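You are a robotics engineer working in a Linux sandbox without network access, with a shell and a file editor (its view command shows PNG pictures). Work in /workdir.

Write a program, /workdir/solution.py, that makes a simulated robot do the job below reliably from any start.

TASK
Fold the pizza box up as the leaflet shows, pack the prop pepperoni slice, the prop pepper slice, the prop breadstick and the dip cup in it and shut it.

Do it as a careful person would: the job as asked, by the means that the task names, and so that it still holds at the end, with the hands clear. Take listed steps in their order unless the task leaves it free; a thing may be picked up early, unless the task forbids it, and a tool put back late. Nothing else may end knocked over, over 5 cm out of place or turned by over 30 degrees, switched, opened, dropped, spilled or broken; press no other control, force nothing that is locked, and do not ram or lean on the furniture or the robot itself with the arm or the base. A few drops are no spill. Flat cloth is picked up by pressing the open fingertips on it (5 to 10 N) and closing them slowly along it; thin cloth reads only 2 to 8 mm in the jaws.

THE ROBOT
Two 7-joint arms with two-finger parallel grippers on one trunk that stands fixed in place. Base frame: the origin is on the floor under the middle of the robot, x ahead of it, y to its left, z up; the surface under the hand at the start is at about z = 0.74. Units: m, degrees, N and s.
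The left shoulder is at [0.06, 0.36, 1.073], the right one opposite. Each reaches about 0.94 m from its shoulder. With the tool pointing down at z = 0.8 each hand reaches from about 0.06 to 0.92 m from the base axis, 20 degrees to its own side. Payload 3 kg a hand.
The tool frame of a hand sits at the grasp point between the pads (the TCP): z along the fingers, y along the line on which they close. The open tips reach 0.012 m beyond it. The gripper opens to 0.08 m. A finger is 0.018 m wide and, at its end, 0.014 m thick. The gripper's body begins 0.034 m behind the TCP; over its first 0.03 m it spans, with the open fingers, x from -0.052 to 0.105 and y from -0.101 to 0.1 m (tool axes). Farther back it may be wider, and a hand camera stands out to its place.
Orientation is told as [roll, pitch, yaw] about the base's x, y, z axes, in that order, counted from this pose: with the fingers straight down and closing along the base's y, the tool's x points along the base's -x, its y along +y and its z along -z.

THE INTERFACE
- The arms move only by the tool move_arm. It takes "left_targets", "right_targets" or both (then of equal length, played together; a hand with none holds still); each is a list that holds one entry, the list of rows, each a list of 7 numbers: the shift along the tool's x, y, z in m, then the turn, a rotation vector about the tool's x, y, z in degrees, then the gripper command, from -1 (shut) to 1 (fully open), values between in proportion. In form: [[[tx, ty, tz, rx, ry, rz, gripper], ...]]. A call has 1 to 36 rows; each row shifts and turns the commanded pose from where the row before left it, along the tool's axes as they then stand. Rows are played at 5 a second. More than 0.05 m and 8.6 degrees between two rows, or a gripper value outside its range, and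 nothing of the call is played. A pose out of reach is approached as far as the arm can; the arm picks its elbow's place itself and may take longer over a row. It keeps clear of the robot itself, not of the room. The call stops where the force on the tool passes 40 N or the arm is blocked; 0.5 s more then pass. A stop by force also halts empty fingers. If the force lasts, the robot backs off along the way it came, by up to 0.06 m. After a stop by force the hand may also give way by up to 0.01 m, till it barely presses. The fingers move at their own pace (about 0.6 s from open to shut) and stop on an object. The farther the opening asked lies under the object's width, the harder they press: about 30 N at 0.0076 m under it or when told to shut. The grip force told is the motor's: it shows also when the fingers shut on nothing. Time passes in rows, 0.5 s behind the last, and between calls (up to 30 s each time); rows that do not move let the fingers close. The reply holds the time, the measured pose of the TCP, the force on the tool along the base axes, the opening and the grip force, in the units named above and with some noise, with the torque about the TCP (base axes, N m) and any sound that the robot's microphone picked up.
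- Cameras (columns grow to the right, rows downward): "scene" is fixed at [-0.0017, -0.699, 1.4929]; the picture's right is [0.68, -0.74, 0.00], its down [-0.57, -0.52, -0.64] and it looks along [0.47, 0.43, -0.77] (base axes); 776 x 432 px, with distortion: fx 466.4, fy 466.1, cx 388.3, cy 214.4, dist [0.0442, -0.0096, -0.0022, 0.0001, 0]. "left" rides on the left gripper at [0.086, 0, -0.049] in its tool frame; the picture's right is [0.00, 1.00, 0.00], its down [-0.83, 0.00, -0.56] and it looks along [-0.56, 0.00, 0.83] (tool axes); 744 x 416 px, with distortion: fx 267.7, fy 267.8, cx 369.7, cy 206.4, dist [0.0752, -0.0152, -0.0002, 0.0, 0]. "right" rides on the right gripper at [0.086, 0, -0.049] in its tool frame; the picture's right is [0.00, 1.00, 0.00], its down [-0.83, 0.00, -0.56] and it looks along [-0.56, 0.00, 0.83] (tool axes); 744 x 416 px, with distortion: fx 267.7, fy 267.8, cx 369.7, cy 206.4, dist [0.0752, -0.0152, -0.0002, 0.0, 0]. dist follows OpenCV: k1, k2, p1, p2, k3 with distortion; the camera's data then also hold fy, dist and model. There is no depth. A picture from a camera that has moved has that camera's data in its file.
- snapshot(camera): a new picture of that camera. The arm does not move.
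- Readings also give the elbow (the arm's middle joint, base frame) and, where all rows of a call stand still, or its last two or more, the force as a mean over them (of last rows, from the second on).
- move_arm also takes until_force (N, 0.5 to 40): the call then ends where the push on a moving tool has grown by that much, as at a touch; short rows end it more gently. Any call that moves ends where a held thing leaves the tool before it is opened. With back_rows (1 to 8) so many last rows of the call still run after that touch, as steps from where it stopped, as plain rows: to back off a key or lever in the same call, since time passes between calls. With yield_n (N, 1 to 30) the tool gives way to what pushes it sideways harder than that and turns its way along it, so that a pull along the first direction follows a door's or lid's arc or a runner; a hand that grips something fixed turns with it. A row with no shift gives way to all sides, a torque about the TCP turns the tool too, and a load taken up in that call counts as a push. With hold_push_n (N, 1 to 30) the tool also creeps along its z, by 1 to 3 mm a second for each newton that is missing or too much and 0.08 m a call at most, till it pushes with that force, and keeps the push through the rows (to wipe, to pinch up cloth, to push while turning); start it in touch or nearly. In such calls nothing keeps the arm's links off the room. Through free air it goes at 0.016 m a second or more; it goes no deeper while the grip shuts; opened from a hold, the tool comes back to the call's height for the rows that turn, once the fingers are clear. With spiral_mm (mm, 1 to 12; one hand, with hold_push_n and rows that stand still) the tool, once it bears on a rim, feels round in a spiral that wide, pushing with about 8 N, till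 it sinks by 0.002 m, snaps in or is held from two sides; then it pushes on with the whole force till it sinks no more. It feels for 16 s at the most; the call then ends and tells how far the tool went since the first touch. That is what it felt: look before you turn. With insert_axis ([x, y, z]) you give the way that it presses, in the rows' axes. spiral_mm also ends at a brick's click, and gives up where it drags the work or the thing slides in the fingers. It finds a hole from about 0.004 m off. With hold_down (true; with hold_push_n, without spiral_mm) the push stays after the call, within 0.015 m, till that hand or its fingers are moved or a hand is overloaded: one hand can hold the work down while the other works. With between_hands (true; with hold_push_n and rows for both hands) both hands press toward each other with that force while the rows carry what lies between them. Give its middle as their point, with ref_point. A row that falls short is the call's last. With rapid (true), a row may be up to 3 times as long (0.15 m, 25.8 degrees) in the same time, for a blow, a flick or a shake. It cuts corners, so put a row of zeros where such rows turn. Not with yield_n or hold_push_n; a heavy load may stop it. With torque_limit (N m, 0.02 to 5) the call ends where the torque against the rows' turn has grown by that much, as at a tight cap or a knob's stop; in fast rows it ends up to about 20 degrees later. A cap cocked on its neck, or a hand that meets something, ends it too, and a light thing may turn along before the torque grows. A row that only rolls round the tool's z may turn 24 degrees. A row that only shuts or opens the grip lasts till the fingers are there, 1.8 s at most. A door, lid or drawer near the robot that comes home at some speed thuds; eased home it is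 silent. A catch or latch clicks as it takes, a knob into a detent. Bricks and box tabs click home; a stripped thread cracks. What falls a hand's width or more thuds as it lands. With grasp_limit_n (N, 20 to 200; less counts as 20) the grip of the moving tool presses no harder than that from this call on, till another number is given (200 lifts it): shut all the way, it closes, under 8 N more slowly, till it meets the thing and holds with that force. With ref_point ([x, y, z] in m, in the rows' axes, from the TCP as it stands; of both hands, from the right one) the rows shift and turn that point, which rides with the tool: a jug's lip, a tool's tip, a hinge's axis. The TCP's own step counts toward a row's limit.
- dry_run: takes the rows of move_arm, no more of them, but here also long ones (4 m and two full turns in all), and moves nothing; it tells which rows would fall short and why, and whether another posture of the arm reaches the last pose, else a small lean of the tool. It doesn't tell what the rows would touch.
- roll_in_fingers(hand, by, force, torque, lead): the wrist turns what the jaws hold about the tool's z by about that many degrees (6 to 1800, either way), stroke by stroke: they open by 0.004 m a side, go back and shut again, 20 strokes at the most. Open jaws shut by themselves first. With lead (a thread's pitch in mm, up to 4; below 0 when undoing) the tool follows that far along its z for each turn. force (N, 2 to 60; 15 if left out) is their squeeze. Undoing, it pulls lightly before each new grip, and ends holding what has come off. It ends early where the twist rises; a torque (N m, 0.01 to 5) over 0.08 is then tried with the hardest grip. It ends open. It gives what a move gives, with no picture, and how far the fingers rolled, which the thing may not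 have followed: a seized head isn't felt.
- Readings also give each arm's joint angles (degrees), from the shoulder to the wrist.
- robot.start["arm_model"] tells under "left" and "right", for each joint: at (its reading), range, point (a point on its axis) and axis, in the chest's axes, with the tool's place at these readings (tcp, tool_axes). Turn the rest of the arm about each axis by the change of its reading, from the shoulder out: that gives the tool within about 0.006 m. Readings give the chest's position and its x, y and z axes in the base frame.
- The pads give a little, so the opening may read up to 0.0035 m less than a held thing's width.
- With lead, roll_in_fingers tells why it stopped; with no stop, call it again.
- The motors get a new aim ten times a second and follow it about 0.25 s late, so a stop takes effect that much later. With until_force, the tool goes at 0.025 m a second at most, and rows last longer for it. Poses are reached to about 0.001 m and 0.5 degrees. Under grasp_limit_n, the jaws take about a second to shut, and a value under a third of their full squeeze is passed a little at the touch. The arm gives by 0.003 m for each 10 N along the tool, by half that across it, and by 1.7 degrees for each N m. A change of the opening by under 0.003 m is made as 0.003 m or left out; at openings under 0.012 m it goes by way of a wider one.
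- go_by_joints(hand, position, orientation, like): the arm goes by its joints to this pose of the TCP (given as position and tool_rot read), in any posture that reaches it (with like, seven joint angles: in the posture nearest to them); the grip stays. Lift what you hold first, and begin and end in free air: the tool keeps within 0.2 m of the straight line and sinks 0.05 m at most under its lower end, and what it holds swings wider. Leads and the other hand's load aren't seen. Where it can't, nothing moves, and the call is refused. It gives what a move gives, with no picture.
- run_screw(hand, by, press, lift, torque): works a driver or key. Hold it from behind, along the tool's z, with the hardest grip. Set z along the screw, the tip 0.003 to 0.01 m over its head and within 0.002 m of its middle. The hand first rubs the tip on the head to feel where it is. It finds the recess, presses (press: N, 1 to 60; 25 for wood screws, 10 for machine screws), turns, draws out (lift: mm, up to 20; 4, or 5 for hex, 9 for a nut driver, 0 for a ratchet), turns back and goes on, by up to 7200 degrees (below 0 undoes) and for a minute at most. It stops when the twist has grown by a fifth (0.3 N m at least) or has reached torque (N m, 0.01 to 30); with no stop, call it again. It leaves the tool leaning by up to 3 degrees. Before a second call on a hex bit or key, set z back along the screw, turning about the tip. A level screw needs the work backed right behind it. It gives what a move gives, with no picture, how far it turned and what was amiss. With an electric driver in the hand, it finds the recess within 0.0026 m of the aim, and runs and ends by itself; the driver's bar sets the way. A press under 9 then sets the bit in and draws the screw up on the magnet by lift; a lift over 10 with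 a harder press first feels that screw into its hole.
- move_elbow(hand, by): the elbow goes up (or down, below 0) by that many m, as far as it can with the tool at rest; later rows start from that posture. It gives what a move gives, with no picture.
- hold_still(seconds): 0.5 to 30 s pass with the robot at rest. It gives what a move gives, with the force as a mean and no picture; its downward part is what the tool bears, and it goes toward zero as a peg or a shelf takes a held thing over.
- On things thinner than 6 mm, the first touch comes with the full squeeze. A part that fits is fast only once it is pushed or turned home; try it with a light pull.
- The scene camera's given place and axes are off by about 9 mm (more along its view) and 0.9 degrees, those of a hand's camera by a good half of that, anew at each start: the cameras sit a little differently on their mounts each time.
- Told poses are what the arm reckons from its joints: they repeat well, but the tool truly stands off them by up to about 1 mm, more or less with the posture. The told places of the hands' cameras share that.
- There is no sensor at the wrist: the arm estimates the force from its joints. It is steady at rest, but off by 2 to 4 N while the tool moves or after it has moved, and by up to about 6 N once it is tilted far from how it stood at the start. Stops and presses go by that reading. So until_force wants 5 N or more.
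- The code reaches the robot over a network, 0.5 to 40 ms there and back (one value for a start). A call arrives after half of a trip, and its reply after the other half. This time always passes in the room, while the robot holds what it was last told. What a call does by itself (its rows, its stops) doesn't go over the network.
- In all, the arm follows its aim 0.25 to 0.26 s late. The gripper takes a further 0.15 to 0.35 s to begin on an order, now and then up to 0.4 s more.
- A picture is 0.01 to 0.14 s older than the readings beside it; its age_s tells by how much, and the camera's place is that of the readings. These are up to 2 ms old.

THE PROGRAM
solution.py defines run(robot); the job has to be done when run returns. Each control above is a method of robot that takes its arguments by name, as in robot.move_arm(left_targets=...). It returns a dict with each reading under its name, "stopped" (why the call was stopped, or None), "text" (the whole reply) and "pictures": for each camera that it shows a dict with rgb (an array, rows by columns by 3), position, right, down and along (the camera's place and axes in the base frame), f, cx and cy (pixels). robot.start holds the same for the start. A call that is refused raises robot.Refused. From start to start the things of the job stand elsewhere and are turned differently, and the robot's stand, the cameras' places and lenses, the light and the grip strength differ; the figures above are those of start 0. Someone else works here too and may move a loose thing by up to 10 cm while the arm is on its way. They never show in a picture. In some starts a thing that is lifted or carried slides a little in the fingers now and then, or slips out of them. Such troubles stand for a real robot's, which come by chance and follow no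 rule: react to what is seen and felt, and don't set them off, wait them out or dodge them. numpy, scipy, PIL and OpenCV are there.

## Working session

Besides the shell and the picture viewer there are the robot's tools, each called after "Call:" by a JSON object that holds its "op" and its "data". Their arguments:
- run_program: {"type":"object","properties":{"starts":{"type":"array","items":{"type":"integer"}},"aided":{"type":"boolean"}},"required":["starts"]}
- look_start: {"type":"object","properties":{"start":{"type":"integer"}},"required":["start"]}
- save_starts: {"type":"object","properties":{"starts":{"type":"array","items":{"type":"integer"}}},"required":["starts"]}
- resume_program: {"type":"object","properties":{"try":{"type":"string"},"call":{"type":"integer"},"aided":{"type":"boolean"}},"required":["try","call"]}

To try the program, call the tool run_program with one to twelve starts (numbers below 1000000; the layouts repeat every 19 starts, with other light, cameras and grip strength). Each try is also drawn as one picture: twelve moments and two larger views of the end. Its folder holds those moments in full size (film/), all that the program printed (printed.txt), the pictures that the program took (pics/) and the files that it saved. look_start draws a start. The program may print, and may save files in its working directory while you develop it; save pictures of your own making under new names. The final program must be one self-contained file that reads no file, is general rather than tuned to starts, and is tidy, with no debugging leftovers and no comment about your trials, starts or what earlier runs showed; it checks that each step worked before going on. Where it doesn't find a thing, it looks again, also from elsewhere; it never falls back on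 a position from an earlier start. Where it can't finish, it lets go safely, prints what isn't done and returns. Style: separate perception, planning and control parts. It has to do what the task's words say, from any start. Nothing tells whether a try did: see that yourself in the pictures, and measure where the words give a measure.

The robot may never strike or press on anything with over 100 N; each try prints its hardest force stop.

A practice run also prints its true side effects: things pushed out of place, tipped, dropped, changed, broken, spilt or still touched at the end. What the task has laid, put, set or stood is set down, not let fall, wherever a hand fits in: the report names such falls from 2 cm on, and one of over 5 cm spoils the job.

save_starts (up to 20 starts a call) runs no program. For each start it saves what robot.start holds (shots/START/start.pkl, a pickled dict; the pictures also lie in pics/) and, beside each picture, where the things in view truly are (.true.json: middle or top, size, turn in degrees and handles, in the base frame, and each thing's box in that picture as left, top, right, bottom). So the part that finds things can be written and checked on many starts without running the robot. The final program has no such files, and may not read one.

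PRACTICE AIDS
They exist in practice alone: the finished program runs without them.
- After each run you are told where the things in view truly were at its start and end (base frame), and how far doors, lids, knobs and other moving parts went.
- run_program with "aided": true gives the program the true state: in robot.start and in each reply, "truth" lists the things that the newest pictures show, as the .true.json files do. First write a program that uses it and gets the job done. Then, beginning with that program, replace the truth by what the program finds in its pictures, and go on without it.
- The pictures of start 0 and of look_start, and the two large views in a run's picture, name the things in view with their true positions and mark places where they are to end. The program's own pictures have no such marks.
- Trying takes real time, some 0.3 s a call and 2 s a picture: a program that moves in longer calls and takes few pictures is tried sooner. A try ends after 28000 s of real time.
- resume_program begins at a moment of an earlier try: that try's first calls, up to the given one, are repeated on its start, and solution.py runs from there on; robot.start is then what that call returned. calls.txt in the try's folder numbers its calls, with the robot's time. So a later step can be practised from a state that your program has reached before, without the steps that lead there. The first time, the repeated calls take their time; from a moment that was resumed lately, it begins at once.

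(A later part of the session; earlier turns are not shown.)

Call:
{"op": "run_program", "data": {"starts": [113,126,127,128,129,130,131,132,139,141,142,143]}}

```text
start 113: the program ran to its end; ended at 874 s after 496 calls; force stops 0; side effects: none; picture: runs/103_start113/film.png
truly, at the start (base frame, m): pizza box middle [0.524, -0.144, 0.741], turned -170.0 degrees; prop pepperoni slice middle [0.861, 0.182, 0.751], turned 161.0 degrees; pizza box inside top [0.524, -0.146, 0.743], turned -170.0 degrees; prop pepper slice middle [0.727, 0.154, 0.751], turned 60.0 degrees; prop breadstick middle [0.772, -0.083, 0.751], turned -6.0 degrees; dip cup middle [0.736, 0.028, 0.753], turned -133.0 degrees; pizza box back wall middle [0.545, -0.265, 0.741], turned to -0.0 degrees (shut 90.0, open 0.0); pizza box right back ear middle [0.43, -0.285, 0.741], turned to 0.0 degrees (shut 90.0, open 0.0); pizza box right side middle [0.409, -0.165, 0.741], turned to 0.0 degrees (shut 90.0, open 0.0); pizza box left back ear middle [0.66, -0.244, 0.741], turned to 0.0 degrees (shut 90.0, open 0.0); pizza box left side middle [0.639, -0.124, 0.741], turned to 0.0 degrees (shut 90.0, open 0.0); pizza box lid middle [0.565, -0.38, 0.741], turned to 0.0 degrees (shut 90.0, open 0.0); pizza box right lid wing middle [0.46, -0.402, 0.741], turned to 0.0 degrees (shut 90.0, open 0.0); pizza box front wall middle [0.503, -0.024, 0.741], turned to -0.0 degrees (shut 90.0, open 0.0); pizza box right front ear middle [0.388, -0.044, 0.741], turned to -0.0 degrees (shut 90.0, open 0.0); pizza box wall top middle [0.498, 0.004, 0.741], turned to -0.0 degrees (shut 90.0, open 0.0)
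truly, at the end (base frame, m): pizza box middle [0.468, 0.135, 0.741], turned -133.0 degrees; prop pepperoni slice middle [0.473, 0.085, 0.754], turned -134.0 degrees; pizza box inside top [0.469, 0.134, 0.743], turned -133.0 degrees; prop pepper slice middle [0.417, 0.137, 0.754], turned 46.0 degrees; prop breadstick middle [0.772, -0.083, 0.751], turned -6.0 degrees; dip cup middle [0.741, 0.033, 0.753], turned -135.0 degrees; pizza box wall top middle [0.4, 0.199, 0.793], turned to 86.6 degrees (shut 90.0, open 0.0); pizza box front wall middle [0.397, 0.201, 0.767], turned to 89.4 degrees (shut 90.0, open 0.0); pizza box inner wall middle [0.403, 0.197, 0.768], turned to 92.6 degrees (shut 90.0, open 0.0); pizza box right front ear middle [0.357, 0.153, 0.767], turned to 89.6 degrees (shut 90.0, open 0.0); pizza box left side middle [0.531, 0.203, 0.767], turned to 89.1 degrees (shut 90.0, open 0.0); pizza box right side middle [0.406, 0.068, 0.767], turned to 89.6 degrees (shut 90.0, open 0.0); leaflet middle [0.942, -0.262, 0.873], turned -88.0 degrees; pizza box lid flap middle [0.713, -0.093, 0.769], turned to 77.7 degrees (shut 90.0, open 0.0); pizza box right lid wing middle [0.587, -0.092, 0.765], turned to 95.4 degrees (shut 90.0, open 0.0); pizza box left back ear middle [0.581, 0.117, 0.767], turned to 87.4 degrees (shut 90.0, open 0.0)
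truly, parts that move: pizza box back wall turns from 90 (shut) to 0 (open) degrees: -0 at the start, -0.7 to 39.6 on the way, 0 at the end; pizza box right back ear turns from 90 (shut) to 0 (open) degrees: 0 at the start, -18.3 to 151.7 on the way, 89.9 at the end; pizza box right side turns from 90 (shut) to 0 (open) degrees: 0 at the start, 0 to 142.7 on the way, 89.6 at the end; pizza box left back ear turns from 90 (shut) to 0 (open) degrees: 0 at the start, -27.9 to 148.5 on the way, 87.4 at the end; pizza box left side turns from 90 (shut) to 0 (open) degrees: 0 at the start, 0 to 146.6 on the way, 89.1 at the end; pizza box lid turns from 90 (shut) to 0 (open) degrees: 0 at the start, -1.6 to 27.7 on the way, 2.2 at the end; pizza box right lid wing turns from 90 (shut) to 0 (open) degrees: 0 at the start, 0 to 160.1 on the way, 95.4 at the end; pizza box front wall turns from 90 (shut) to 0 (open) degrees: -0 at the start, -0 to 91.2 on the way, 89.4 at the end
pack the breadstick: no hand can get at the breadstick
pack the breadstick: stopped in row 5 (right hand): the force on the tool changed by as much as was asked; the commanded pose now lies on the row's line, as far along as the tool got
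pack the breadstick: stopped in row 5 (right hand): the force on the tool changed by as much as was asked; the commanded pose now lies on the row's line, as far along as the tool got
pack the breadstick: stopped in row 5 (right hand): the force on the tool changed by as much as was asked; the commanded pose now lies on the row's line, as far along as the tool got
pack the breadstick: stopped in row 5 (right hand): the force on the tool changed by as much as was asked; the commanded pose now lies on the row's line, as far along as the tool got
pack the breadstick: stopped in row 5 (right hand): the force on the tool changed by as much as was asked; the commanded pose now lies on the row's line, as far along as the tool got
Stopped: could not pack the breadstick. Not done: pack the props, shut the box.

start 126: the program ran to its end; ended at 926 s after 498 calls; force stops 0; side effects: none; picture: runs/103_start126/film.png
truly, at the start (base frame, m): pizza box middle [0.569, -0.284, 0.741], turned 141.0 degrees; prop pepperoni slice middle [0.519, 0.084, 0.751], turned 74.0 degrees; pizza box inside top [0.568, -0.286, 0.743], turned 141.0 degrees; prop pepper slice middle [0.689, -0.009, 0.751], turned -73.0 degrees; prop breadstick middle [0.794, 0.099, 0.751], turned -15.0 degrees; dip cup middle [0.591, 0.23, 0.753], turned -57.0 degrees; pizza box right side middle [0.477, -0.211, 0.741], turned to 0.0 degrees (shut 90.0, open 0.0); pizza box right front ear middle [0.554, -0.116, 0.741], turned to -0.0 degrees (shut 90.0, open 0.0); pizza box front wall middle [0.645, -0.189, 0.741], turned to -0.0 degrees (shut 90.0, open 0.0); pizza box right back ear middle [0.401, -0.306, 0.741], turned to 0.0 degrees (shut 90.0, open 0.0); pizza box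 back wall middle [0.492, -0.38, 0.741], turned to -0.0 degrees (shut 90.0, open 0.0); pizza box wall top middle [0.663, -0.167, 0.741], turned to -0.0 degrees (shut 90.0, open 0.0); pizza box left side middle [0.66, -0.358, 0.741], turned to 0.0 degrees (shut 90.0, open 0.0); pizza box inner wall middle [0.681, -0.145, 0.741], turned to 0.0 degrees (shut 90.0, open 0.0); pizza box left front ear middle [0.737, -0.262, 0.741], turned to -0.0 degrees (shut 90.0, open 0.0); pizza box left back ear middle [0.583, -0.453, 0.741], turned to 0.0 degrees (shut 90.0, open 0.0)
truly, at the end (base frame, m): pizza box middle [0.49, 0.095, 0.741], turned -178.0 degrees; pizza box wall top middle [0.487, 0.188, 0.793], turned to 85.3 degrees (shut 90.0, open 0.0); pizza box right front ear middle [0.424, 0.186, 0.767], turned to 89.6 degrees (shut 90.0, open 0.0); pizza box front wall middle [0.487, 0.191, 0.767], turned to 89.5 degrees (shut 90.0, open 0.0); pizza box inner wall middle [0.487, 0.184, 0.768], turned to 93.9 degrees (shut 90.0, open 0.0); pizza box lid flap middle [0.487, 0.18, 0.766], turned to 85.7 degrees (shut 90.0, open 0.0); pizza box lid middle [0.49, 0.088, 0.79], turned to 94.1 degrees (shut 90.0, open 0.0); pizza box right side middle [0.398, 0.091, 0.767], turned to 89.6 degrees (shut 90.0, open 0.0); pizza box right lid wing middle [0.405, 0.087, 0.769], turned to 94.4 degrees (shut 90.0, open 0.0); pizza box left side middle [0.582, 0.098, 0.767], turned to 89.6 degrees (shut 90.0, open 0.0); pizza box right back ear middle [0.43, -0.001, 0.767], turned to 89.5 degrees (shut 90.0, open 0.0); pizza box back wall middle [0.494, -0.003, 0.767], turned to 87.7 degrees (shut 90.0, open 0.0)
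truly, parts that move: pizza box right side turns from 90 (shut) to 0 (open) degrees: 0 at the start, -0.1 to 142.1 on the way, 89.6 at the end; pizza box right front ear turns from 90 (shut) to 0 (open) degrees: -0 at the start, -16.6 to 147.8 on the way, 89.6 at the end; pizza box front wall turns from 90 (shut) to 0 (open) degrees: -0 at the start, -0 to 91.1 on the way, 89.5 at the end; pizza box right back ear turns from 90 (shut) to 0 (open) degrees: 0 at the start, -16.5 to 149.2 on the way, 89.5 at the end; pizza box back wall turns from 90 (shut) to 0 (open) degrees: -0 at the start, -0.8 to 90.5 on the way, 87.7 at the end; pizza box wall top turns from 90 (shut) to 0 (open) degrees: -0 at the start, -0 to 98 on the way, 85.3 at the end; pizza box left side turns from 90 (shut) to 0 (open) degrees: 0 at the start, 0 to 146.6 on the way, 89.6 at the end; pizza box inner wall turns from 90 (shut) to 0 (open) degrees: 0 at the start, -0.1 to 108.4 on the way, 93.9 at the end
The box is folded, packed and shut.

start 127: the program ran to its end; ended at 910 s after 487 calls; force stops 0; side effects: none; picture: runs/103_start127/film.png
truly, at the start (base frame, m): pizza box middle [0.43, -0.162, 0.741], turned -171.0 degrees; prop pepperoni slice middle [0.478, 0.301, 0.751], turned 151.0 degrees; pizza box inside top [0.431, -0.164, 0.743], turned -171.0 degrees; prop pepper slice middle [0.555, 0.113, 0.751], turned 15.0 degrees; prop breadstick middle [0.75, 0.205, 0.751], turned 164.0 degrees; dip cup middle [0.747, 0.051, 0.753], turned -28.0 degrees; pizza box left side middle [0.546, -0.143, 0.741], turned to 0.0 degrees (shut 90.0, open 0.0); pizza box left back ear middle [0.566, -0.263, 0.741], turned to 0.0 degrees (shut 90.0, open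 0.0); pizza box back wall middle [0.45, -0.283, 0.741], turned to -0.0 degrees (shut 90.0, open 0.0); pizza box left front ear middle [0.526, -0.022, 0.741], turned to -0.0 degrees (shut 90.0, open 0.0); pizza box front wall middle [0.41, -0.041, 0.741], turned to -0.0 degrees (shut 90.0, open 0.0); pizza box left lid wing middle [0.576, -0.384, 0.741], turned to 0.0 degrees (shut 90.0, open 0.0); pizza box right side middle [0.315, -0.181, 0.741], turned to 0.0 degrees (shut 90.0, open 0.0); pizza box wall top middle [0.405, -0.013, 0.741], turned to -0.0 degrees (shut 90.0, open 0.0); pizza box lid middle [0.47, -0.398, 0.741], turned to 0.0 degrees (shut 90.0, open 0.0); pizza box right back ear middle [0.335, -0.301, 0.741], turned to 0.0 degrees (shut 90.0, open 0.0)
truly, at the end (base frame, m): pizza box wall top middle [0.439, 0.183, 0.793], turned to 85.4 degrees (shut 90.0, open 0.0); pizza box front wall middle [0.439, 0.187, 0.767], turned to 89.5 degrees (shut 90.0, open 0.0); pizza box inner wall middle [0.439, 0.179, 0.768], turned to 93.8 degrees (shut 90.0, open 0.0); pizza box lid flap middle [0.439, 0.175, 0.765], turned to 86.3 degrees (shut 90.0, open 0.0); pizza box lid middle [0.441, 0.083, 0.789], turned to 93.6 degrees (shut 90.0, open 0.0); pizza box right side middle [0.349, 0.088, 0.767], turned to 89.6 degrees (shut 90.0, open 0.0); pizza box right lid wing middle [0.356, 0.084, 0.769], turned to 95.5 degrees (shut 90.0, open 0.0); pizza box left side middle [0.533, 0.092, 0.767], turned to 89.5 degrees (shut 90.0, open 0.0); pizza box right back ear middle [0.38, -0.005, 0.767], turned to 89.5 degrees (shut 90.0, open 0.0); pizza box back wall middle [0.443, -0.008, 0.767], turned to 88.4 degrees (shut 90.0, open 0.0)
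truly, parts that move: pizza box left side turns from 90 (shut) to 0 (open) degrees: 0 at the start, 0 to 146.9 on the way, 89.5 at the end; pizza box left back ear turns from 90 (shut) to 0 (open) degrees: 0 at the start, -28.2 to 148.3 on the way, 89.5 at the end; pizza box back wall turns from 90 (shut) to 0 (open) degrees: -0 at the start, -0.8 to 90.5 on the way, 88.4 at the end; pizza box left front ear turns from 90 (shut) to 0 (open) degrees: -0 at the start, -28.3 to 150.2 on the way, 89.6 at the end; pizza box front wall turns from 90 (shut) to 0 (open) degrees: -0 at the start, -0.1 to 91.1 on the way, 89.5 at the end; pizza box left lid wing turns from 90 (shut) to 0 (open) degrees: 0 at the start, 0 to 156.1 on the way, 92.9 at the end; pizza box right side turns from 90 (shut) to 0 (open) degrees: 0 at the start, 0 to 142.6 on the way, 89.6 at the end; pizza box wall top turns from 90 (shut) to 0 (open) degrees: -0 at the start, -0 to 98 on the way, 85.4 at the end
pack the dip cup: stopped in row 5 (left hand): the held thing left the tool; the commanded pose is now the measured one
The box is folded, packed and shut.

start 128: the program ran to its end; ended at 993 s after 550 calls; force stops 0; side effects: none; picture: runs/103_start128/film.png
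truly, at the start (base frame, m): pizza box middle [0.553, -0.274, 0.741], turned -168.0 degrees; prop pepperoni slice middle [0.317, 0.085, 0.751], turned 63.0 degrees; pizza box inside top [0.553, -0.275, 0.743], turned -168.0 degrees; prop pepper slice middle [0.488, 0.118, 0.751], turned -142.0 degrees; prop breadstick middle [0.586, -0.014, 0.751], turned 108.0 degrees; dip cup middle [0.635, 0.218, 0.753], turned 138.0 degrees; pizza box right side middle [0.438, -0.297, 0.741], turned to 0.0 degrees (shut 90.0, open 0.0); pizza box right front ear middle [0.414, -0.177, 0.741], turned to -0.0 degrees (shut 90.0, open 0.0); pizza box right back ear middle [0.462, -0.416, 0.741], turned to 0.0 degrees (shut 90.0, open 0.0); pizza box front wall middle [0.528, -0.154, 0.741], turned to -0.0 degrees (shut 90.0, open 0.0); pizza box back wall middle [0.577, -0.393, 0.741], turned to -0.0 degrees (shut 90.0, open 0.0); pizza box wall top middle [0.523, -0.126, 0.741], turned to -0.0 degrees (shut 90.0, open 0.0); pizza box inner wall middle [0.517, -0.098, 0.741], turned to 0.0 degrees (shut 90.0, open 0.0); pizza box left side middle [0.668, -0.25, 0.741], turned to 0.0 degrees (shut 90.0, open 0.0); pizza box right lid wing middle [0.496, -0.533, 0.741], turned to 0.0 degrees (shut 90.0, open 0.0); pizza box left front ear middle [0.643, -0.13, 0.741], turned to -0.0 degrees (shut 90.0, open 0.0)
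truly, at the end (base frame, m): pizza box middle [0.491, 0.093, 0.741], turned -178.0 degrees; pizza box wall top middle [0.488, 0.187, 0.793], turned to 84.4 degrees (shut 90.0, open 0.0); pizza box right front ear middle [0.425, 0.184, 0.767], turned to 89.6 degrees (shut 90.0, open 0.0); pizza box front wall middle [0.487, 0.19, 0.767], turned to 89.5 degrees (shut 90.0, open 0.0); pizza box inner wall middle [0.488, 0.183, 0.768], turned to 94.8 degrees (shut 90.0, open 0.0); pizza box lid flap middle [0.488, 0.179, 0.765], turned to 86.5 degrees (shut 90.0, open 0.0); pizza box lid middle [0.491, 0.087, 0.789], turned to 93.4 degrees (shut 90.0, open 0.0); pizza box right side middle [0.399, 0.09, 0.767], turned to 89.5 degrees (shut 90.0, open 0.0); pizza box right lid wing middle [0.405, 0.087, 0.769], turned to 93.8 degrees (shut 90.0, open 0.0); pizza box left side middle [0.583, 0.097, 0.767], turned to 89.5 degrees (shut 90.0, open 0.0); pizza box right back ear middle [0.431, -0.002, 0.767], turned to 89.6 degrees (shut 90.0, open 0.0); pizza box back wall middle [0.495, -0.004, 0.767], turned to 88.6 degrees (shut 90.0, open 0.0)
truly, parts that move: pizza box right side turns from 90 (shut) to 0 (open) degrees: 0 at the start, 0 to 141.4 on the way, 89.5 at the end; pizza box right front ear turns from 90 (shut) to 0 (open) degrees: -0 at the start, -14.2 to 150.9 on the way, 89.6 at the end; pizza box right back ear turns from 90 (shut) to 0 (open) degrees: 0 at the start, -14.2 to 152.4 on the way, 89.6 at the end; pizza box front wall turns from 90 (shut) to 0 (open) degrees: -0 at the start, -0.3 to 91.2 on the way, 89.5 at the end; pizza box back wall turns from 90 (shut) to 0 (open) degrees: -0 at the start, -0.8 to 90.5 on the way, 88.6 at the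 end; pizza box wall top turns from 90 (shut) to 0 (open) degrees: -0 at the start, -0.1 to 98.2 on the way, 84.4 at the end; pizza box inner wall turns from 90 (shut) to 0 (open) degrees: 0 at the start, 0 to 108.7 on the way, 94.8 at the end; pizza box left side turns from 90 (shut) to 0 (open) degrees: 0 at the start, 0 to 146.7 on the way, 89.5 at the end
clear the props away: stopped in row 2 (left hand): the held thing left the tool; the commanded pose is now the measured one
pack the pepperoni slice: stopped in row 4 (left hand): the held thing left the tool; the commanded pose is now the measured one
The box is folded, packed and shut.

start 129: the program ran to its end; ended at 922 s after 487 calls; force stops 0; side effects: none; picture: runs/103_start129/film.png
truly, at the start (base frame, m): pizza box middle [0.593, -0.225, 0.741], turned 178.0 degrees; prop pepperoni slice middle [0.707, 0.267, 0.751], turned -113.0 degrees; pizza box inside top [0.593, -0.226, 0.743], turned 178.0 degrees; prop pepper slice middle [0.648, 0.044, 0.751], turned 78.0 degrees; prop breadstick middle [0.488, 0.052, 0.751], turned -5.0 degrees; dip cup middle [0.633, 0.162, 0.753], turned 42.0 degrees; pizza box right side middle [0.475, -0.221, 0.741], turned to 0.0 degrees (shut 90.0, open 0.0); pizza box front wall middle [0.596, -0.102, 0.741], turned to -0.0 degrees (shut 90.0, open 0.0); pizza box right front ear middle [0.48, -0.098, 0.741], turned to -0.0 degrees (shut 90.0, open 0.0); pizza box wall top middle [0.597, -0.074, 0.741], turned to -0.0 degrees (shut 90.0, open 0.0); pizza box inner wall middle [0.598, -0.045, 0.741], turned to 0.0 degrees (shut 90.0, open 0.0); pizza box back wall middle [0.589, -0.347, 0.741], turned to -0.0 degrees (shut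 90.0, open 0.0); pizza box right back ear middle [0.472, -0.343, 0.741], turned to 0.0 degrees (shut 90.0, open 0.0); pizza box left side middle [0.71, -0.228, 0.741], turned to 0.0 degrees (shut 90.0, open 0.0); pizza box left front ear middle [0.713, -0.106, 0.741], turned to -0.0 degrees (shut 90.0, open 0.0); pizza box left back ear middle [0.706, -0.35, 0.741], turned to 0.0 degrees (shut 90.0, open 0.0)
truly, at the end (base frame, m): pizza box middle [0.487, 0.094, 0.741], turned -177.0 degrees; pizza box wall top middle [0.482, 0.188, 0.793], turned to 85.7 degrees (shut 90.0, open 0.0); pizza box right front ear middle [0.42, 0.184, 0.767], turned to 89.6 degrees (shut 90.0, open 0.0); pizza box front wall middle [0.482, 0.191, 0.767], turned to 89.5 degrees (shut 90.0, open 0.0); pizza box inner wall middle [0.483, 0.184, 0.768], turned to 93.5 degrees (shut 90.0, open 0.0); pizza box lid flap middle [0.483, 0.179, 0.765], turned to 85.5 degrees (shut 90.0, open 0.0); pizza box lid middle [0.487, 0.087, 0.789], turned to 94.3 degrees (shut 90.0, open 0.0); pizza box right side middle [0.395, 0.09, 0.767], turned to 89.6 degrees (shut 90.0, open 0.0); pizza box right lid wing middle [0.402, 0.086, 0.769], turned to 94.6 degrees (shut 90.0, open 0.0); pizza box left side middle [0.579, 0.099, 0.767], turned to 89.6 degrees (shut 90.0, open 0.0); pizza box right back ear middle [0.429, -0.002, 0.767], turned to 89.5 degrees (shut 90.0, open 0.0); pizza box back wall middle [0.492, -0.003, 0.767], turned to 87.8 degrees (shut 90.0, open 0.0)
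truly, parts that move: pizza box right side turns from 90 (shut) to 0 (open) degrees: 0 at the start, 0 to 141.8 on the way, 89.6 at the end; pizza box front wall turns from 90 (shut) to 0 (open) degrees: -0 at the start, -0 to 91.2 on the way, 89.5 at the end; pizza box right front ear turns from 90 (shut) to 0 (open) degrees: -0 at the start, -15 to 148.7 on the way, 89.6 at the end; pizza box wall top turns from 90 (shut) to 0 (open) degrees: -0 at the start, -0 to 98 on the way, 85.7 at the end; pizza box inner wall turns from 90 (shut) to 0 (open) degrees: 0 at the start, 0 to 107.9 on the way, 93.5 at the end; pizza box back wall turns from 90 (shut) to 0 (open) degrees: -0 at the start, -0.9 to 90.5 on the way, 87.8 at the end; pizza box right back ear turns from 90 (shut) to 0 (open) degrees: 0 at the start, -15 to 148.5 on the way, 89.5 at the end; pizza box left side turns from 90 (shut) to 0 (open) degrees: 0 at the start, -0.1 to 146.7 on the way, 89.6 at the end
The box is folded, packed and shut.

start 130: the program ran to its end; ended at 987 s after 525 calls; force stops 0; side effects: none; picture: runs/103_start130/film.png
truly, at the start (base frame, m): pizza box middle [0.546, -0.208, 0.741], turned 133.0 degrees; prop pepperoni slice middle [0.568, 0.071, 0.751], turned -172.0 degrees; pizza box inside top [0.545, -0.209, 0.743], turned 133.0 degrees; prop pepper slice middle [0.686, 0.042, 0.751], turned -131.0 degrees; prop breadstick middle [0.728, 0.142, 0.751], turned -50.0 degrees; dip cup middle [0.404, -0.006, 0.753], turned 176.0 degrees; pizza box right front ear middle [0.556, -0.038, 0.741], turned to -0.0 degrees (shut 90.0, open 0.0); pizza box left side middle [0.626, -0.293, 0.741], turned to 0.0 degrees (shut 90.0, open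 0.0); pizza box back wall middle [0.456, -0.291, 0.741], turned to -0.0 degrees (shut 90.0, open 0.0); pizza box left back ear middle [0.537, -0.376, 0.741], turned to 0.0 degrees (shut 90.0, open 0.0); pizza box front wall middle [0.635, -0.124, 0.741], turned to -0.0 degrees (shut 90.0, open 0.0); pizza box right side middle [0.466, -0.122, 0.741], turned to 0.0 degrees (shut 90.0, open 0.0); pizza box left front ear middle [0.715, -0.21, 0.741], turned to -0.0 degrees (shut 90.0, open 0.0); pizza box right back ear middle [0.377, -0.205, 0.741], turned to 0.0 degrees (shut 90.0, open 0.0); pizza box wall top middle [0.657, -0.105, 0.741], turned to -0.0 degrees (shut 90.0, open 0.0); pizza box inner wall middle [0.677, -0.085, 0.741], turned to 0.0 degrees (shut 90.0, open 0.0)
truly, at the end (base frame, m): pizza box middle [0.489, 0.096, 0.741], turned -178.0 degrees; pizza box wall top middle [0.486, 0.19, 0.793], turned to 84.9 degrees (shut 90.0, open 0.0); pizza box right front ear middle [0.423, 0.188, 0.767], turned to 89.6 degrees (shut 90.0, open 0.0); pizza box front wall middle [0.486, 0.193, 0.767], turned to 89.5 degrees (shut 90.0, open 0.0); pizza box inner wall middle [0.486, 0.186, 0.768], turned to 94.3 degrees (shut 90.0, open 0.0); pizza box lid flap middle [0.486, 0.181, 0.765], turned to 85.4 degrees (shut 90.0, open 0.0); pizza box lid middle [0.489, 0.089, 0.789], turned to 94.4 degrees (shut 90.0, open 0.0); pizza box right side middle [0.397, 0.093, 0.767], turned to 89.6 degrees (shut 90.0, open 0.0); pizza box right lid wing middle [0.404, 0.089, 0.769], turned to 94.9 degrees (shut 90.0, open 0.0); pizza box left side middle [0.58, 0.099, 0.767], turned to 89.6 degrees (shut 90.0, open 0.0); pizza box right back ear middle [0.429, 0.001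, 0.767], turned to 89.5 degrees (shut 90.0, open 0.0); pizza box back wall middle [0.492, -0.001, 0.767], turned to 87.7 degrees (shut 90.0, open 0.0)
truly, parts that move: pizza box right front ear turns from 90 (shut) to 0 (open) degrees: -0 at the start, -19 to 147.9 on the way, 89.6 at the end; pizza box left side turns from 90 (shut) to 0 (open) degrees: 0 at the start, -0.1 to 146.6 on the way, 89.6 at the end; pizza box back wall turns from 90 (shut) to 0 (open) degrees: -0 at the start, -0.9 to 90.5 on the way, 87.7 at the end; pizza box left back ear turns from 90 (shut) to 0 (open) degrees: 0 at the start, -27.9 to 150.8 on the way, 89.4 at the end; pizza box front wall turns from 90 (shut) to 0 (open) degrees: -0 at the start, -0 to 91.2 on the way, 89.5 at the end; pizza box right side turns from 90 (shut) to 0 (open) degrees: 0 at the start, 0 to 143 on the way, 89.6 at the end; pizza box left front ear turns from 90 (shut) to 0 (open) degrees: -0 at the start, -27.9 to 148 on the way, 89.6 at the end; pizza box right back ear turns from 90 (shut) to 0 (open) degrees: 0 at the start, -19 to 149.9 on the way, 89.5 at the end
The box is folded, packed and shut.

start 131: the program ran to its end; ended at 854 s after 449 calls; force stops 0; side effects: none; picture: runs/103_start131/film.png
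truly, at the start (base frame, m): pizza box middle [0.636, -0.101, 0.741], turned 164.0 degrees; prop pepperoni slice middle [0.745, 0.213, 0.751], turned 155.0 degrees; pizza box inside top [0.636, -0.102, 0.743], turned 164.0 degrees; prop pepper slice middle [0.873, 0.287, 0.751], turned 67.0 degrees; prop breadstick middle [0.732, 0.391, 0.751], turned 45.0 degrees; dip cup middle [0.562, 0.351, 0.753], turned 148.0 degrees; pizza box right side middle [0.524, -0.068, 0.741], turned to 0.0 degrees (shut 90.0, open 0.0); pizza box right front ear middle [0.558, 0.05, 0.741], turned to -0.0 degrees (shut 90.0, open 0.0); pizza box right back ear middle [0.49, -0.185, 0.741], turned to 0.0 degrees (shut 90.0, open 0.0); pizza box front wall middle [0.67, 0.017, 0.741], turned to -0.0 degrees (shut 90.0, open 0.0); pizza box back wall middle [0.602, -0.218, 0.741], turned to -0.0 degrees (shut 90.0, open 0.0); pizza box wall top middle [0.678, 0.045, 0.741], turned to -0.0 degrees (shut 90.0, open 0.0); pizza box inner wall middle [0.686, 0.072, 0.741], turned to 0.0 degrees (shut 90.0, open 0.0); pizza box right lid wing middle [0.466, -0.304, 0.741], turned to 0.0 degrees (shut 90.0, open 0.0); pizza box left side middle [0.749, -0.133, 0.741], turned to 0.0 degrees (shut 90.0, open 0.0); pizza box lid middle [0.57, -0.33, 0.741], turned to 0.0 degrees (shut 90.0, open 0.0)
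truly, at the end (base frame, m): pizza box middle [0.533, 0.147, 0.741], turned -178.0 degrees; pizza box wall top middle [0.529, 0.241, 0.793], turned to 83.6 degrees (shut 90.0, open 0.0); pizza box right front ear middle [0.467, 0.238, 0.767], turned to 89.6 degrees (shut 90.0, open 0.0); pizza box front wall middle [0.529, 0.244, 0.767], turned to 89.5 degrees (shut 90.0, open 0.0); pizza box inner wall middle [0.529, 0.237, 0.768], turned to 95.5 degrees (shut 90.0, open 0.0); pizza box lid flap middle [0.529, 0.232, 0.765], turned to 85.5 degrees (shut 90.0, open 0.0); pizza box lid middle [0.533, 0.14, 0.789], turned to 94.3 degrees (shut 90.0, open 0.0); pizza box right side middle [0.441, 0.144, 0.767], turned to 89.6 degrees (shut 90.0, open 0.0); pizza box right lid wing middle [0.447, 0.14, 0.769], turned to 94.1 degrees (shut 90.0, open 0.0); pizza box left side middle [0.624, 0.151, 0.767], turned to 89.6 degrees (shut 90.0, open 0.0); pizza box right back ear middle [0.473, 0.052, 0.767], turned to 89.5 degrees (shut 90.0, open 0.0); pizza box back wall middle [0.536, 0.05, 0.767], turned to 87.7 degrees (shut 90.0, open 0.0)
truly, parts that move: pizza box right side turns from 90 (shut) to 0 (open) degrees: 0 at the start, 0 to 142.9 on the way, 89.6 at the end; pizza box right front ear turns from 90 (shut) to 0 (open) degrees: -0 at the start, -18.7 to 148.2 on the way, 89.6 at the end; pizza box right back ear turns from 90 (shut) to 0 (open) degrees: 0 at the start, -18.7 to 150.4 on the way, 89.5 at the end; pizza box front wall turns from 90 (shut) to 0 (open) degrees: -0 at the start, -0 to 91.2 on the way, 89.5 at the end; pizza box back wall turns from 90 (shut) to 0 (open) degrees: -0 at the start, -0.9 to 90.5 on the way, 87.7 at the end;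 pizza box wall top turns from 90 (shut) to 0 (open) degrees: -0 at the start, -0 to 98.2 on the way, 83.6 at the end; pizza box inner wall turns from 90 (shut) to 0 (open) degrees: 0 at the start, 0 to 105.8 on the way, 95.5 at the end; pizza box right lid wing turns from 90 (shut) to 0 (open) degrees: 0 at the start, 0 to 158 on the way, 94.1 at the end
The box is folded, packed and shut.

start 132: the program ran to its end; ended at 825 s after 461 calls; force stops 0; side effects: none; picture: runs/103_start132/film.png
truly, at the start (base frame, m): pizza box middle [0.524, -0.144, 0.741], turned -170.0 degrees; prop pepperoni slice middle [0.861, 0.182, 0.751], turned 161.0 degrees; pizza box inside top [0.524, -0.146, 0.743], turned -170.0 degrees; prop pepper slice middle [0.727, 0.154, 0.751], turned 60.0 degrees; prop breadstick middle [0.772, -0.083, 0.751], turned -6.0 degrees; dip cup middle [0.736, 0.028, 0.753], turned -133.0 degrees; pizza box back wall middle [0.545, -0.265, 0.741], turned to -0.0 degrees (shut 90.0, open 0.0); pizza box left back ear middle [0.66, -0.244, 0.741], turned to 0.0 degrees (shut 90.0, open 0.0); pizza box lid middle [0.565, -0.38, 0.741], turned to 0.0 degrees (shut 90.0, open 0.0); pizza box left lid wing middle [0.671, -0.365, 0.741], turned to 0.0 degrees (shut 90.0, open 0.0); pizza box right back ear middle [0.43, -0.285, 0.741], turned to 0.0 degrees (shut 90.0, open 0.0); pizza box inner wall middle [0.493, 0.032, 0.741], turned to 0.0 degrees (shut 90.0, open 0.0); pizza box left side middle [0.639, -0.124, 0.741], turned to 0.0 degrees (shut 90.0, open 0.0); pizza box right lid wing middle [0.46, -0.402, 0.741], turned to 0.0 degrees (shut 90.0, open 0.0); pizza box left front ear middle [0.618, -0.004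, 0.741], turned to -0.0 degrees (shut 90.0, open 0.0); pizza box wall top middle [0.498, 0.004, 0.741], turned to -0.0 degrees (shut 90.0, open 0.0)
truly, at the end (base frame, m): pizza box middle [0.426, 0.184, 0.741], turned -166.0 degrees; prop pepperoni slice middle [0.403, 0.137, 0.754], turned -167.0 degrees; pizza box inside top [0.426, 0.182, 0.743], turned -166.0 degrees; prop pepper slice middle [0.386, 0.212, 0.754], turned 12.0 degrees; prop breadstick middle [0.679, 0.117, 0.751], turned -8.0 degrees; dip cup middle [0.736, 0.028, 0.753], turned -133.0 degrees; pizza box wall top middle [0.404, 0.275, 0.793], turned to 83.7 degrees (shut 90.0, open 0.0); pizza box front wall middle [0.403, 0.278, 0.767], turned to 89.5 degrees (shut 90.0, open 0.0); pizza box inner wall middle [0.405, 0.271, 0.768], turned to 95.4 degrees (shut 90.0, open 0.0); pizza box left side middle [0.515, 0.205, 0.767], turned to 89.0 degrees (shut 90.0, open 0.0); pizza box right side middle [0.337, 0.162, 0.767], turned to 89.4 degrees (shut 90.0, open 0.0); pizza box lid flap middle [0.494, -0.1, 0.878], turned to 78.4 degrees (shut 90.0, open 0.0)
truly, parts that move: pizza box back wall turns from 90 (shut) to 0 (open) degrees: -0 at the start, -0.9 to 46.1 on the way, 23.6 at the end; pizza box left back ear turns from 90 (shut) to 0 (open) degrees: 0 at the start, -27.4 to 148.2 on the way, 87.9 at the end; pizza box lid turns from 90 (shut) to 0 (open) degrees: 0 at the start, -1.6 to 26.5 on the way, 8.3 at the end; pizza box left lid wing turns from 90 (shut) to 0 (open) degrees: 0 at the start, 0 to 157.2 on the way, 92.1 at the end; pizza box right back ear turns from 90 (shut) to 0 (open) degrees: 0 at the start, -17.1 to 150.5 on the way, 89.1 at the end; pizza box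 inner wall turns from 90 (shut) to 0 (open) degrees: 0 at the start, 0 to 108.3 on the way, 95.4 at the end; pizza box left side turns from 90 (shut) to 0 (open) degrees: 0 at the start, 0 to 146.1 on the way, 89 at the end; pizza box right lid wing turns from 90 (shut) to 0 (open) degrees: 0 at the start, 0 to 159.3 on the way, 94.9 at the end
Stopped: the box is not to be seen. Not done: pack the props, shut the box.

start 139: the program ran to its end; ended at 954 s after 514 calls; force stops 0; side effects: none; picture: runs/103_start139/film.png
truly, at the start (base frame, m): pizza box middle [0.645, -0.218, 0.741], turned 179.0 degrees; prop pepperoni slice middle [0.489, 0.01, 0.751], turned -38.0 degrees; pizza box inside top [0.645, -0.22, 0.743], turned 179.0 degrees; prop pepper slice middle [0.884, 0.08, 0.751], turned -9.0 degrees; prop breadstick middle [0.602, 0.091, 0.751], turned 55.0 degrees; dip cup middle [0.72, 0.073, 0.753], turned -36.0 degrees; pizza box right back ear middle [0.526, -0.338, 0.741], turned to 0.0 degrees (shut 90.0, open 0.0); pizza box back wall middle [0.643, -0.34, 0.741], turned to -0.0 degrees (shut 90.0, open 0.0); pizza box right side middle [0.528, -0.216, 0.741], turned to 0.0 degrees (shut 90.0, open 0.0); pizza box right lid wing middle [0.534, -0.459, 0.741], turned to 0.0 degrees (shut 90.0, open 0.0); pizza box lid middle [0.641, -0.457, 0.741], turned to 0.0 degrees (shut 90.0, open 0.0); pizza box left back ear middle [0.76, -0.342, 0.741], turned to 0.0 degrees (shut 90.0, open 0.0); pizza box left lid wing middle [0.748, -0.463, 0.741], turned to 0.0 degrees (shut 90.0, open 0.0); pizza box left side middle [0.762, -0.22, 0.741], turned to 0.0 degrees (shut 90.0, open 0.0); pizza box right front ear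 middle [0.53, -0.094, 0.741], turned to -0.0 degrees (shut 90.0, open 0.0); pizza box lid flap middle [0.639, -0.57, 0.741], turned to 0.0 degrees (shut 90.0, open 0.0)
truly, at the end (base frame, m): pizza box middle [0.491, 0.096, 0.741], turned -178.0 degrees; pizza box wall top middle [0.487, 0.19, 0.793], turned to 85.2 degrees (shut 90.0, open 0.0); pizza box right front ear middle [0.425, 0.187, 0.767], turned to 89.6 degrees (shut 90.0, open 0.0); pizza box front wall middle [0.487, 0.193, 0.767], turned to 89.5 degrees (shut 90.0, open 0.0); pizza box inner wall middle [0.488, 0.186, 0.768], turned to 94.0 degrees (shut 90.0, open 0.0); pizza box lid flap middle [0.488, 0.181, 0.765], turned to 85.8 degrees (shut 90.0, open 0.0); pizza box lid middle [0.491, 0.089, 0.789], turned to 94.1 degrees (shut 90.0, open 0.0); pizza box right side middle [0.399, 0.093, 0.767], turned to 89.6 degrees (shut 90.0, open 0.0); pizza box right lid wing middle [0.406, 0.089, 0.769], turned to 95.0 degrees (shut 90.0, open 0.0); pizza box left side middle [0.583, 0.1, 0.767], turned to 89.6 degrees (shut 90.0, open 0.0); pizza box right back ear middle [0.431, 0.001, 0.767], turned to 89.8 degrees (shut 90.0, open 0.0); pizza box back wall middle [0.495, -0.001, 0.767], turned to 88.0 degrees (shut 90.0, open 0.0)
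truly, parts that move: pizza box right back ear turns from 90 (shut) to 0 (open) degrees: 0 at the start, -14 to 150.3 on the way, 89.8 at the end; pizza box back wall turns from 90 (shut) to 0 (open) degrees: -0 at the start, -0.8 to 90.5 on the way, 88 at the end; pizza box right side turns from 90 (shut) to 0 (open) degrees: 0 at the start, 0 to 141.4 on the way, 89.6 at the end; pizza box right lid wing turns from 90 (shut) to 0 (open) degrees: 0 at the start, 0 to 159.5 on the way, 95 at the end; pizza box lid turns from 90 (shut) to 0 (open) degrees: 0 at the start, -1.6 to 94.1 on the way, 94.1 at the end; pizza box left back ear turns from 90 (shut) to 0 (open) degrees: 0 at the start, -27.9 to 151.4 on the way, 89.4 at the end; pizza box left lid wing turns from 90 (shut) to 0 (open) degrees: 0 at the start, 0 to 157.7 on the way, 93.9 at the end; pizza box left side turns from 90 (shut) to 0 (open) degrees: 0 at the start, -0.1 to 146.6 on the way, 89.6 at the end
The box is folded, packed and shut.

start 141: the program ran to its end; ended at 1019 s after 562 calls; force stops 0; side effects: none; picture: runs/103_start141/film.png
truly, at the start (base frame, m): pizza box middle [0.645, -0.125, 0.741], turned -146.0 degrees; prop pepperoni slice middle [0.64, 0.156, 0.751], turned -128.0 degrees; pizza box inside top [0.646, -0.127, 0.743], turned -146.0 degrees; prop pepper slice middle [0.849, 0.175, 0.751], turned -16.0 degrees; prop breadstick middle [0.827, 0.062, 0.751], turned -27.0 degrees; dip cup middle [0.76, 0.222, 0.753], turned -15.0 degrees; pizza box back wall middle [0.713, -0.227, 0.741], turned to -0.0 degrees (shut 90.0, open 0.0); pizza box right side middle [0.548, -0.19, 0.741], turned to 0.0 degrees (shut 90.0, open 0.0);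 pizza box right back ear middle [0.616, -0.291, 0.741], turned to 0.0 degrees (shut 90.0, open 0.0); pizza box left side middle [0.743, -0.06, 0.741], turned to 0.0 degrees (shut 90.0, open 0.0); pizza box left back ear middle [0.81, -0.161, 0.741], turned to 0.0 degrees (shut 90.0, open 0.0); pizza box front wall middle [0.577, -0.023, 0.741], turned to -0.0 degrees (shut 90.0, open 0.0); pizza box lid middle [0.778, -0.324, 0.741], turned to 0.0 degrees (shut 90.0, open 0.0); pizza box right front ear middle [0.48, -0.088, 0.741], turned to -0.0 degrees (shut 90.0, open 0.0); pizza box right lid wing middle [0.691, -0.386, 0.741], turned to 0.0 degrees (shut 90.0, open 0.0); pizza box wall top middle [0.561, 0.001, 0.741], turned to 0.0 degrees (shut 90.0, open 0.0)
truly, at the end (base frame, m): pizza box wall top middle [0.485, 0.187, 0.793], turned to 84.2 degrees (shut 90.0, open 0.0); pizza box right front ear middle [0.422, 0.184, 0.767], turned to 89.6 degrees (shut 90.0, open 0.0); pizza box front wall middle [0.484, 0.19, 0.767], turned to 89.5 degrees (shut 90.0, open 0.0); pizza box inner wall middle [0.485, 0.183, 0.768], turned to 94.9 degrees (shut 90.0, open 0.0); pizza box lid flap middle [0.485, 0.179, 0.765], turned to 87.1 degrees (shut 90.0, open 0.0); pizza box lid middle [0.488, 0.087, 0.789], turned to 92.9 degrees (shut 90.0, open 0.0); pizza box right lid wing middle [0.402, 0.087, 0.769], turned to 94.6 degrees (shut 90.0, open 0.0); pizza box right side middle [0.396, 0.09, 0.767], turned to 89.7 degrees (shut 90.0, open 0.0); pizza box left side middle [0.579, 0.096, 0.767], turned to 89.5 degrees (shut 90.0, open 0.0); pizza box right back ear middle [0.428, -0.002, 0.767], turned to 89.7 degrees (shut 90.0, open 0.0); pizza box back wall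 middle [0.491, -0.004, 0.767], turned to 89.1 degrees (shut 90.0, open 0.0)
truly, parts that move: pizza box back wall turns from 90 (shut) to 0 (open) degrees: -0 at the start, -0.7 to 90.5 on the way, 89.1 at the end; pizza box right side turns from 90 (shut) to 0 (open) degrees: 0 at the start, 0 to 142.7 on the way, 89.7 at the end; pizza box right back ear turns from 90 (shut) to 0 (open) degrees: 0 at the start, -18.1 to 150.7 on the way, 89.7 at the end; pizza box left side turns from 90 (shut) to 0 (open) degrees: 0 at the start, 0 to 145.8 on the way, 89.5 at the end; pizza box left back ear turns from 90 (shut) to 0 (open) degrees: 0 at the start, -26.8 to 147.8 on the way, 89.5 at the end; pizza box front wall turns from 90 (shut) to 0 (open) degrees: -0 at the start, -0 to 91.1 on the way, 89.5 at the end; pizza box lid turns from 90 (shut) to 0 (open) degrees: 0 at the start, -1.6 to 92.9 on the way, 92.9 at the end; pizza box right front ear turns from 90 (shut) to 0 (open) degrees: -0 at the start, -18.1 to 148.3 on the way, 89.6 at the end
pack the pepper slice: stopped in row 8 (left hand): the held thing left the tool; the commanded pose is now the measured one
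The box is folded, packed and shut.

start 142: the program ran to its end; ended at 929 s after 501 calls; force stops 0; side effects: none; picture: runs/103_start142/film.png
truly, at the start (base frame, m): pizza box middle [0.561, -0.149, 0.741], turned -148.0 degrees; prop pepperoni slice middle [0.809, 0.056, 0.751], turned -153.0 degrees; pizza box inside top [0.562, -0.15, 0.743], turned -148.0 degrees; prop pepper slice middle [0.699, 0.054, 0.751], turned -107.0 degrees; prop breadstick middle [0.699, 0.206, 0.751], turned -41.0 degrees; dip cup middle [0.584, 0.103, 0.753], turned -127.0 degrees; pizza box back wall middle [0.626, -0.253, 0.741], turned to -0.0 degrees (shut 90.0, open 0.0); pizza box right back ear middle [0.527, -0.314, 0.741], turned to 0.0 degrees (shut 90.0, open 0.0); pizza box right side middle [0.462, -0.211, 0.741], turned to 0.0 degrees (shut 90.0, open 0.0); pizza box lid middle [0.688, -0.352, 0.741], turned to 0.0 degrees (shut 90.0, open 0.0); pizza box left back ear middle [0.725, -0.19, 0.741], turned to 0.0 degrees (shut 90.0, open 0.0); pizza box right lid wing middle [0.599, -0.411, 0.741], turned to 0.0 degrees (shut 90.0, open 0.0); pizza box inner wall middle [0.466, 0.003, 0.741], turned to 0.0 degrees (shut 90.0, open 0.0); pizza box left side middle [0.66, -0.087, 0.741], turned to 0.0 degrees (shut 90.0, open 0.0); pizza box left front ear middle [0.595, 0.017, 0.741], turned to -0.0 degrees (shut 90.0, open 0.0); pizza box wall top middle [0.481, -0.021, 0.741], turned to -0.0 degrees (shut 90.0, open 0.0)
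truly, at the end (base frame, m): pizza box wall top middle [0.489, 0.188, 0.793], turned to 83.9 degrees (shut 90.0, open 0.0); pizza box front wall middle [0.489, 0.191, 0.767], turned to 89.5 degrees (shut 90.0, open 0.0); pizza box inner wall middle [0.489, 0.184, 0.768], turned to 95.2 degrees (shut 90.0, open 0.0); pizza box lid flap middle [0.489, 0.179, 0.765], turned to 85.4 degrees (shut 90.0, open 0.0); pizza box lid middle [0.491, 0.087, 0.789], turned to 94.4 degrees (shut 90.0, open 0.0); pizza box right side middle [0.399, 0.092, 0.767], turned to 89.7 degrees (shut 90.0, open 0.0); pizza box right lid wing middle [0.405, 0.088, 0.769], turned to 94.3 degrees (shut 90.0, open 0.0); pizza box left side middle [0.582, 0.096, 0.767], turned to 89.6 degrees (shut 90.0, open 0.0); pizza box right back ear middle [0.429, -0.001, 0.767], turned to 89.5 degrees (shut 90.0, open 0.0); pizza box back wall middle [0.493, -0.003, 0.767], turned to 87.7 degrees (shut 90.0, open 0.0)
truly, parts that move: pizza box back wall turns from 90 (shut) to 0 (open) degrees: -0 at the start, -0.7 to 90.5 on the way, 87.7 at the end; pizza box right back ear turns from 90 (shut) to 0 (open) degrees: 0 at the start, -19.8 to 147.9 on the way, 89.5 at the end; pizza box right side turns from 90 (shut) to 0 (open) degrees: 0 at the start, 0 to 143.3 on the way, 89.7 at the end; pizza box lid turns from 90 (shut) to 0 (open) degrees: 0 at the start, -1.6 to 94.4 on the way, 94.4 at the end; pizza box left back ear turns from 90 (shut) to 0 (open) degrees: 0 at the start, -27.6 to 150.7 on the way, 89.4 at the end; pizza box right lid wing turns from 90 (shut) to 0 (open) degrees: 0 at the start, 0 to 158.4 on the way, 94.3 at the end; pizza box inner wall turns from 90 (shut) to 0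 (open) degrees: 0 at the start, 0 to 109.6 on the way, 95.2 at the end; pizza box left side turns from 90 (shut) to 0 (open) degrees: 0 at the start, 0 to 146.1 on the way, 89.6 at the end
The box is folded, packed and shut.

start 143: the program ran to its end; ended at 949 s after 496 calls; force stops 0; side effects: none; picture: runs/103_start143/film.png
truly, at the start (base frame, m): pizza box middle [0.468, -0.335, 0.741], turned -178.0 degrees; prop pepperoni slice middle [0.595, 0.032, 0.751], turned 152.0 degrees; pizza box inside top [0.468, -0.336, 0.743], turned -178.0 degrees; prop pepper slice middle [0.461, 0.044, 0.751], turned -16.0 degrees; prop breadstick middle [0.653, 0.13, 0.751], turned -54.0 degrees; dip cup middle [0.717, 0.036, 0.753], turned -40.0 degrees; pizza box right side middle [0.351, -0.339, 0.741], turned to 0.0 degrees (shut 90.0, open 0.0); pizza box right front ear middle [0.347, -0.216, 0.741], turned to -0.0 degrees (shut 90.0, open 0.0); pizza box front wall middle [0.463, -0.212, 0.741], turned to -0.0 degrees (shut 90.0, open 0.0); pizza box right back ear middle [0.355, -0.46, 0.741], turned to 0.0 degrees (shut 90.0, open 0.0); pizza box back wall middle [0.472, -0.457, 0.741], turned to -0.0 degrees (shut 90.0, open 0.0); pizza box wall top middle [0.462, -0.184, 0.741], turned to -0.0 degrees (shut 90.0, open 0.0); pizza box left side middle [0.585, -0.331, 0.741], turned to 0.0 degrees (shut 90.0, open 0.0); pizza box inner wall middle [0.461, -0.155, 0.741], turned to 0.0 degrees (shut 90.0, open 0.0); pizza box left front ear middle [0.58, -0.208, 0.741], turned to -0.0 degrees (shut 90.0, open 0.0); pizza box left back ear middle [0.589, -0.452, 0.741], turned to 0.0 degrees (shut 90.0, open 0.0)
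truly, at the end (base frame, m): pizza box wall top middle [0.451, 0.184, 0.793], turned to 85.7 degrees (shut 90.0, open 0.0); pizza box front wall middle [0.451, 0.187, 0.767], turned to 89.5 degrees (shut 90.0, open 0.0); pizza box inner wall middle [0.451, 0.18, 0.768], turned to 93.4 degrees (shut 90.0, open 0.0); pizza box lid flap middle [0.451, 0.176, 0.765], turned to 86.9 degrees (shut 90.0, open 0.0); pizza box lid middle [0.453, 0.084, 0.789], turned to 93.1 degrees (shut 90.0, open 0.0); pizza box right lid wing middle [0.367, 0.085, 0.769], turned to 94.9 degrees (shut 90.0, open 0.0); pizza box right side middle [0.361, 0.089, 0.767], turned to 89.7 degrees (shut 90.0, open 0.0); pizza box left side middle [0.544, 0.092, 0.767], turned to 89.5 degrees (shut 90.0, open 0.0); pizza box right back ear middle [0.391, -0.004, 0.767], turned to 89.5 degrees (shut 90.0, open 0.0); pizza box back wall middle [0.454, -0.007, 0.767], turned to 89.0 degrees (shut 90.0, open 0.0)
truly, parts that move: pizza box right side turns from 90 (shut) to 0 (open) degrees: 0 at the start, 0 to 142.7 on the way, 89.7 at the end; pizza box right front ear turns from 90 (shut) to 0 (open) degrees: -0 at the start, -18.3 to 149 on the way, 89.6 at the end; pizza box front wall turns from 90 (shut) to 0 (open) degrees: -0 at the start, -0.6 to 91.1 on the way, 89.5 at the end; pizza box right back ear turns from 90 (shut) to 0 (open) degrees: 0 at the start, -18.2 to 147.6 on the way, 89.5 at the end; pizza box back wall turns from 90 (shut) to 0 (open) degrees: -0 at the start, -0.7 to 90.5 on the way, 89 at the end; pizza box wall top turns from 90 (shut) to 0 (open) degrees: -0 at the start, -0 to 98.3 on the way, 85.7 at the end; pizza box left side turns from 90 (shut) to 0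 (open) degrees: 0 at the start, 0 to 146.8 on the way, 89.5 at the end; pizza box inner wall turns from 90 (shut) to 0 (open) degrees: 0 at the start, 0 to 108.8 on the way, 93.4 at the end
The box is folded, packed and shut.
```

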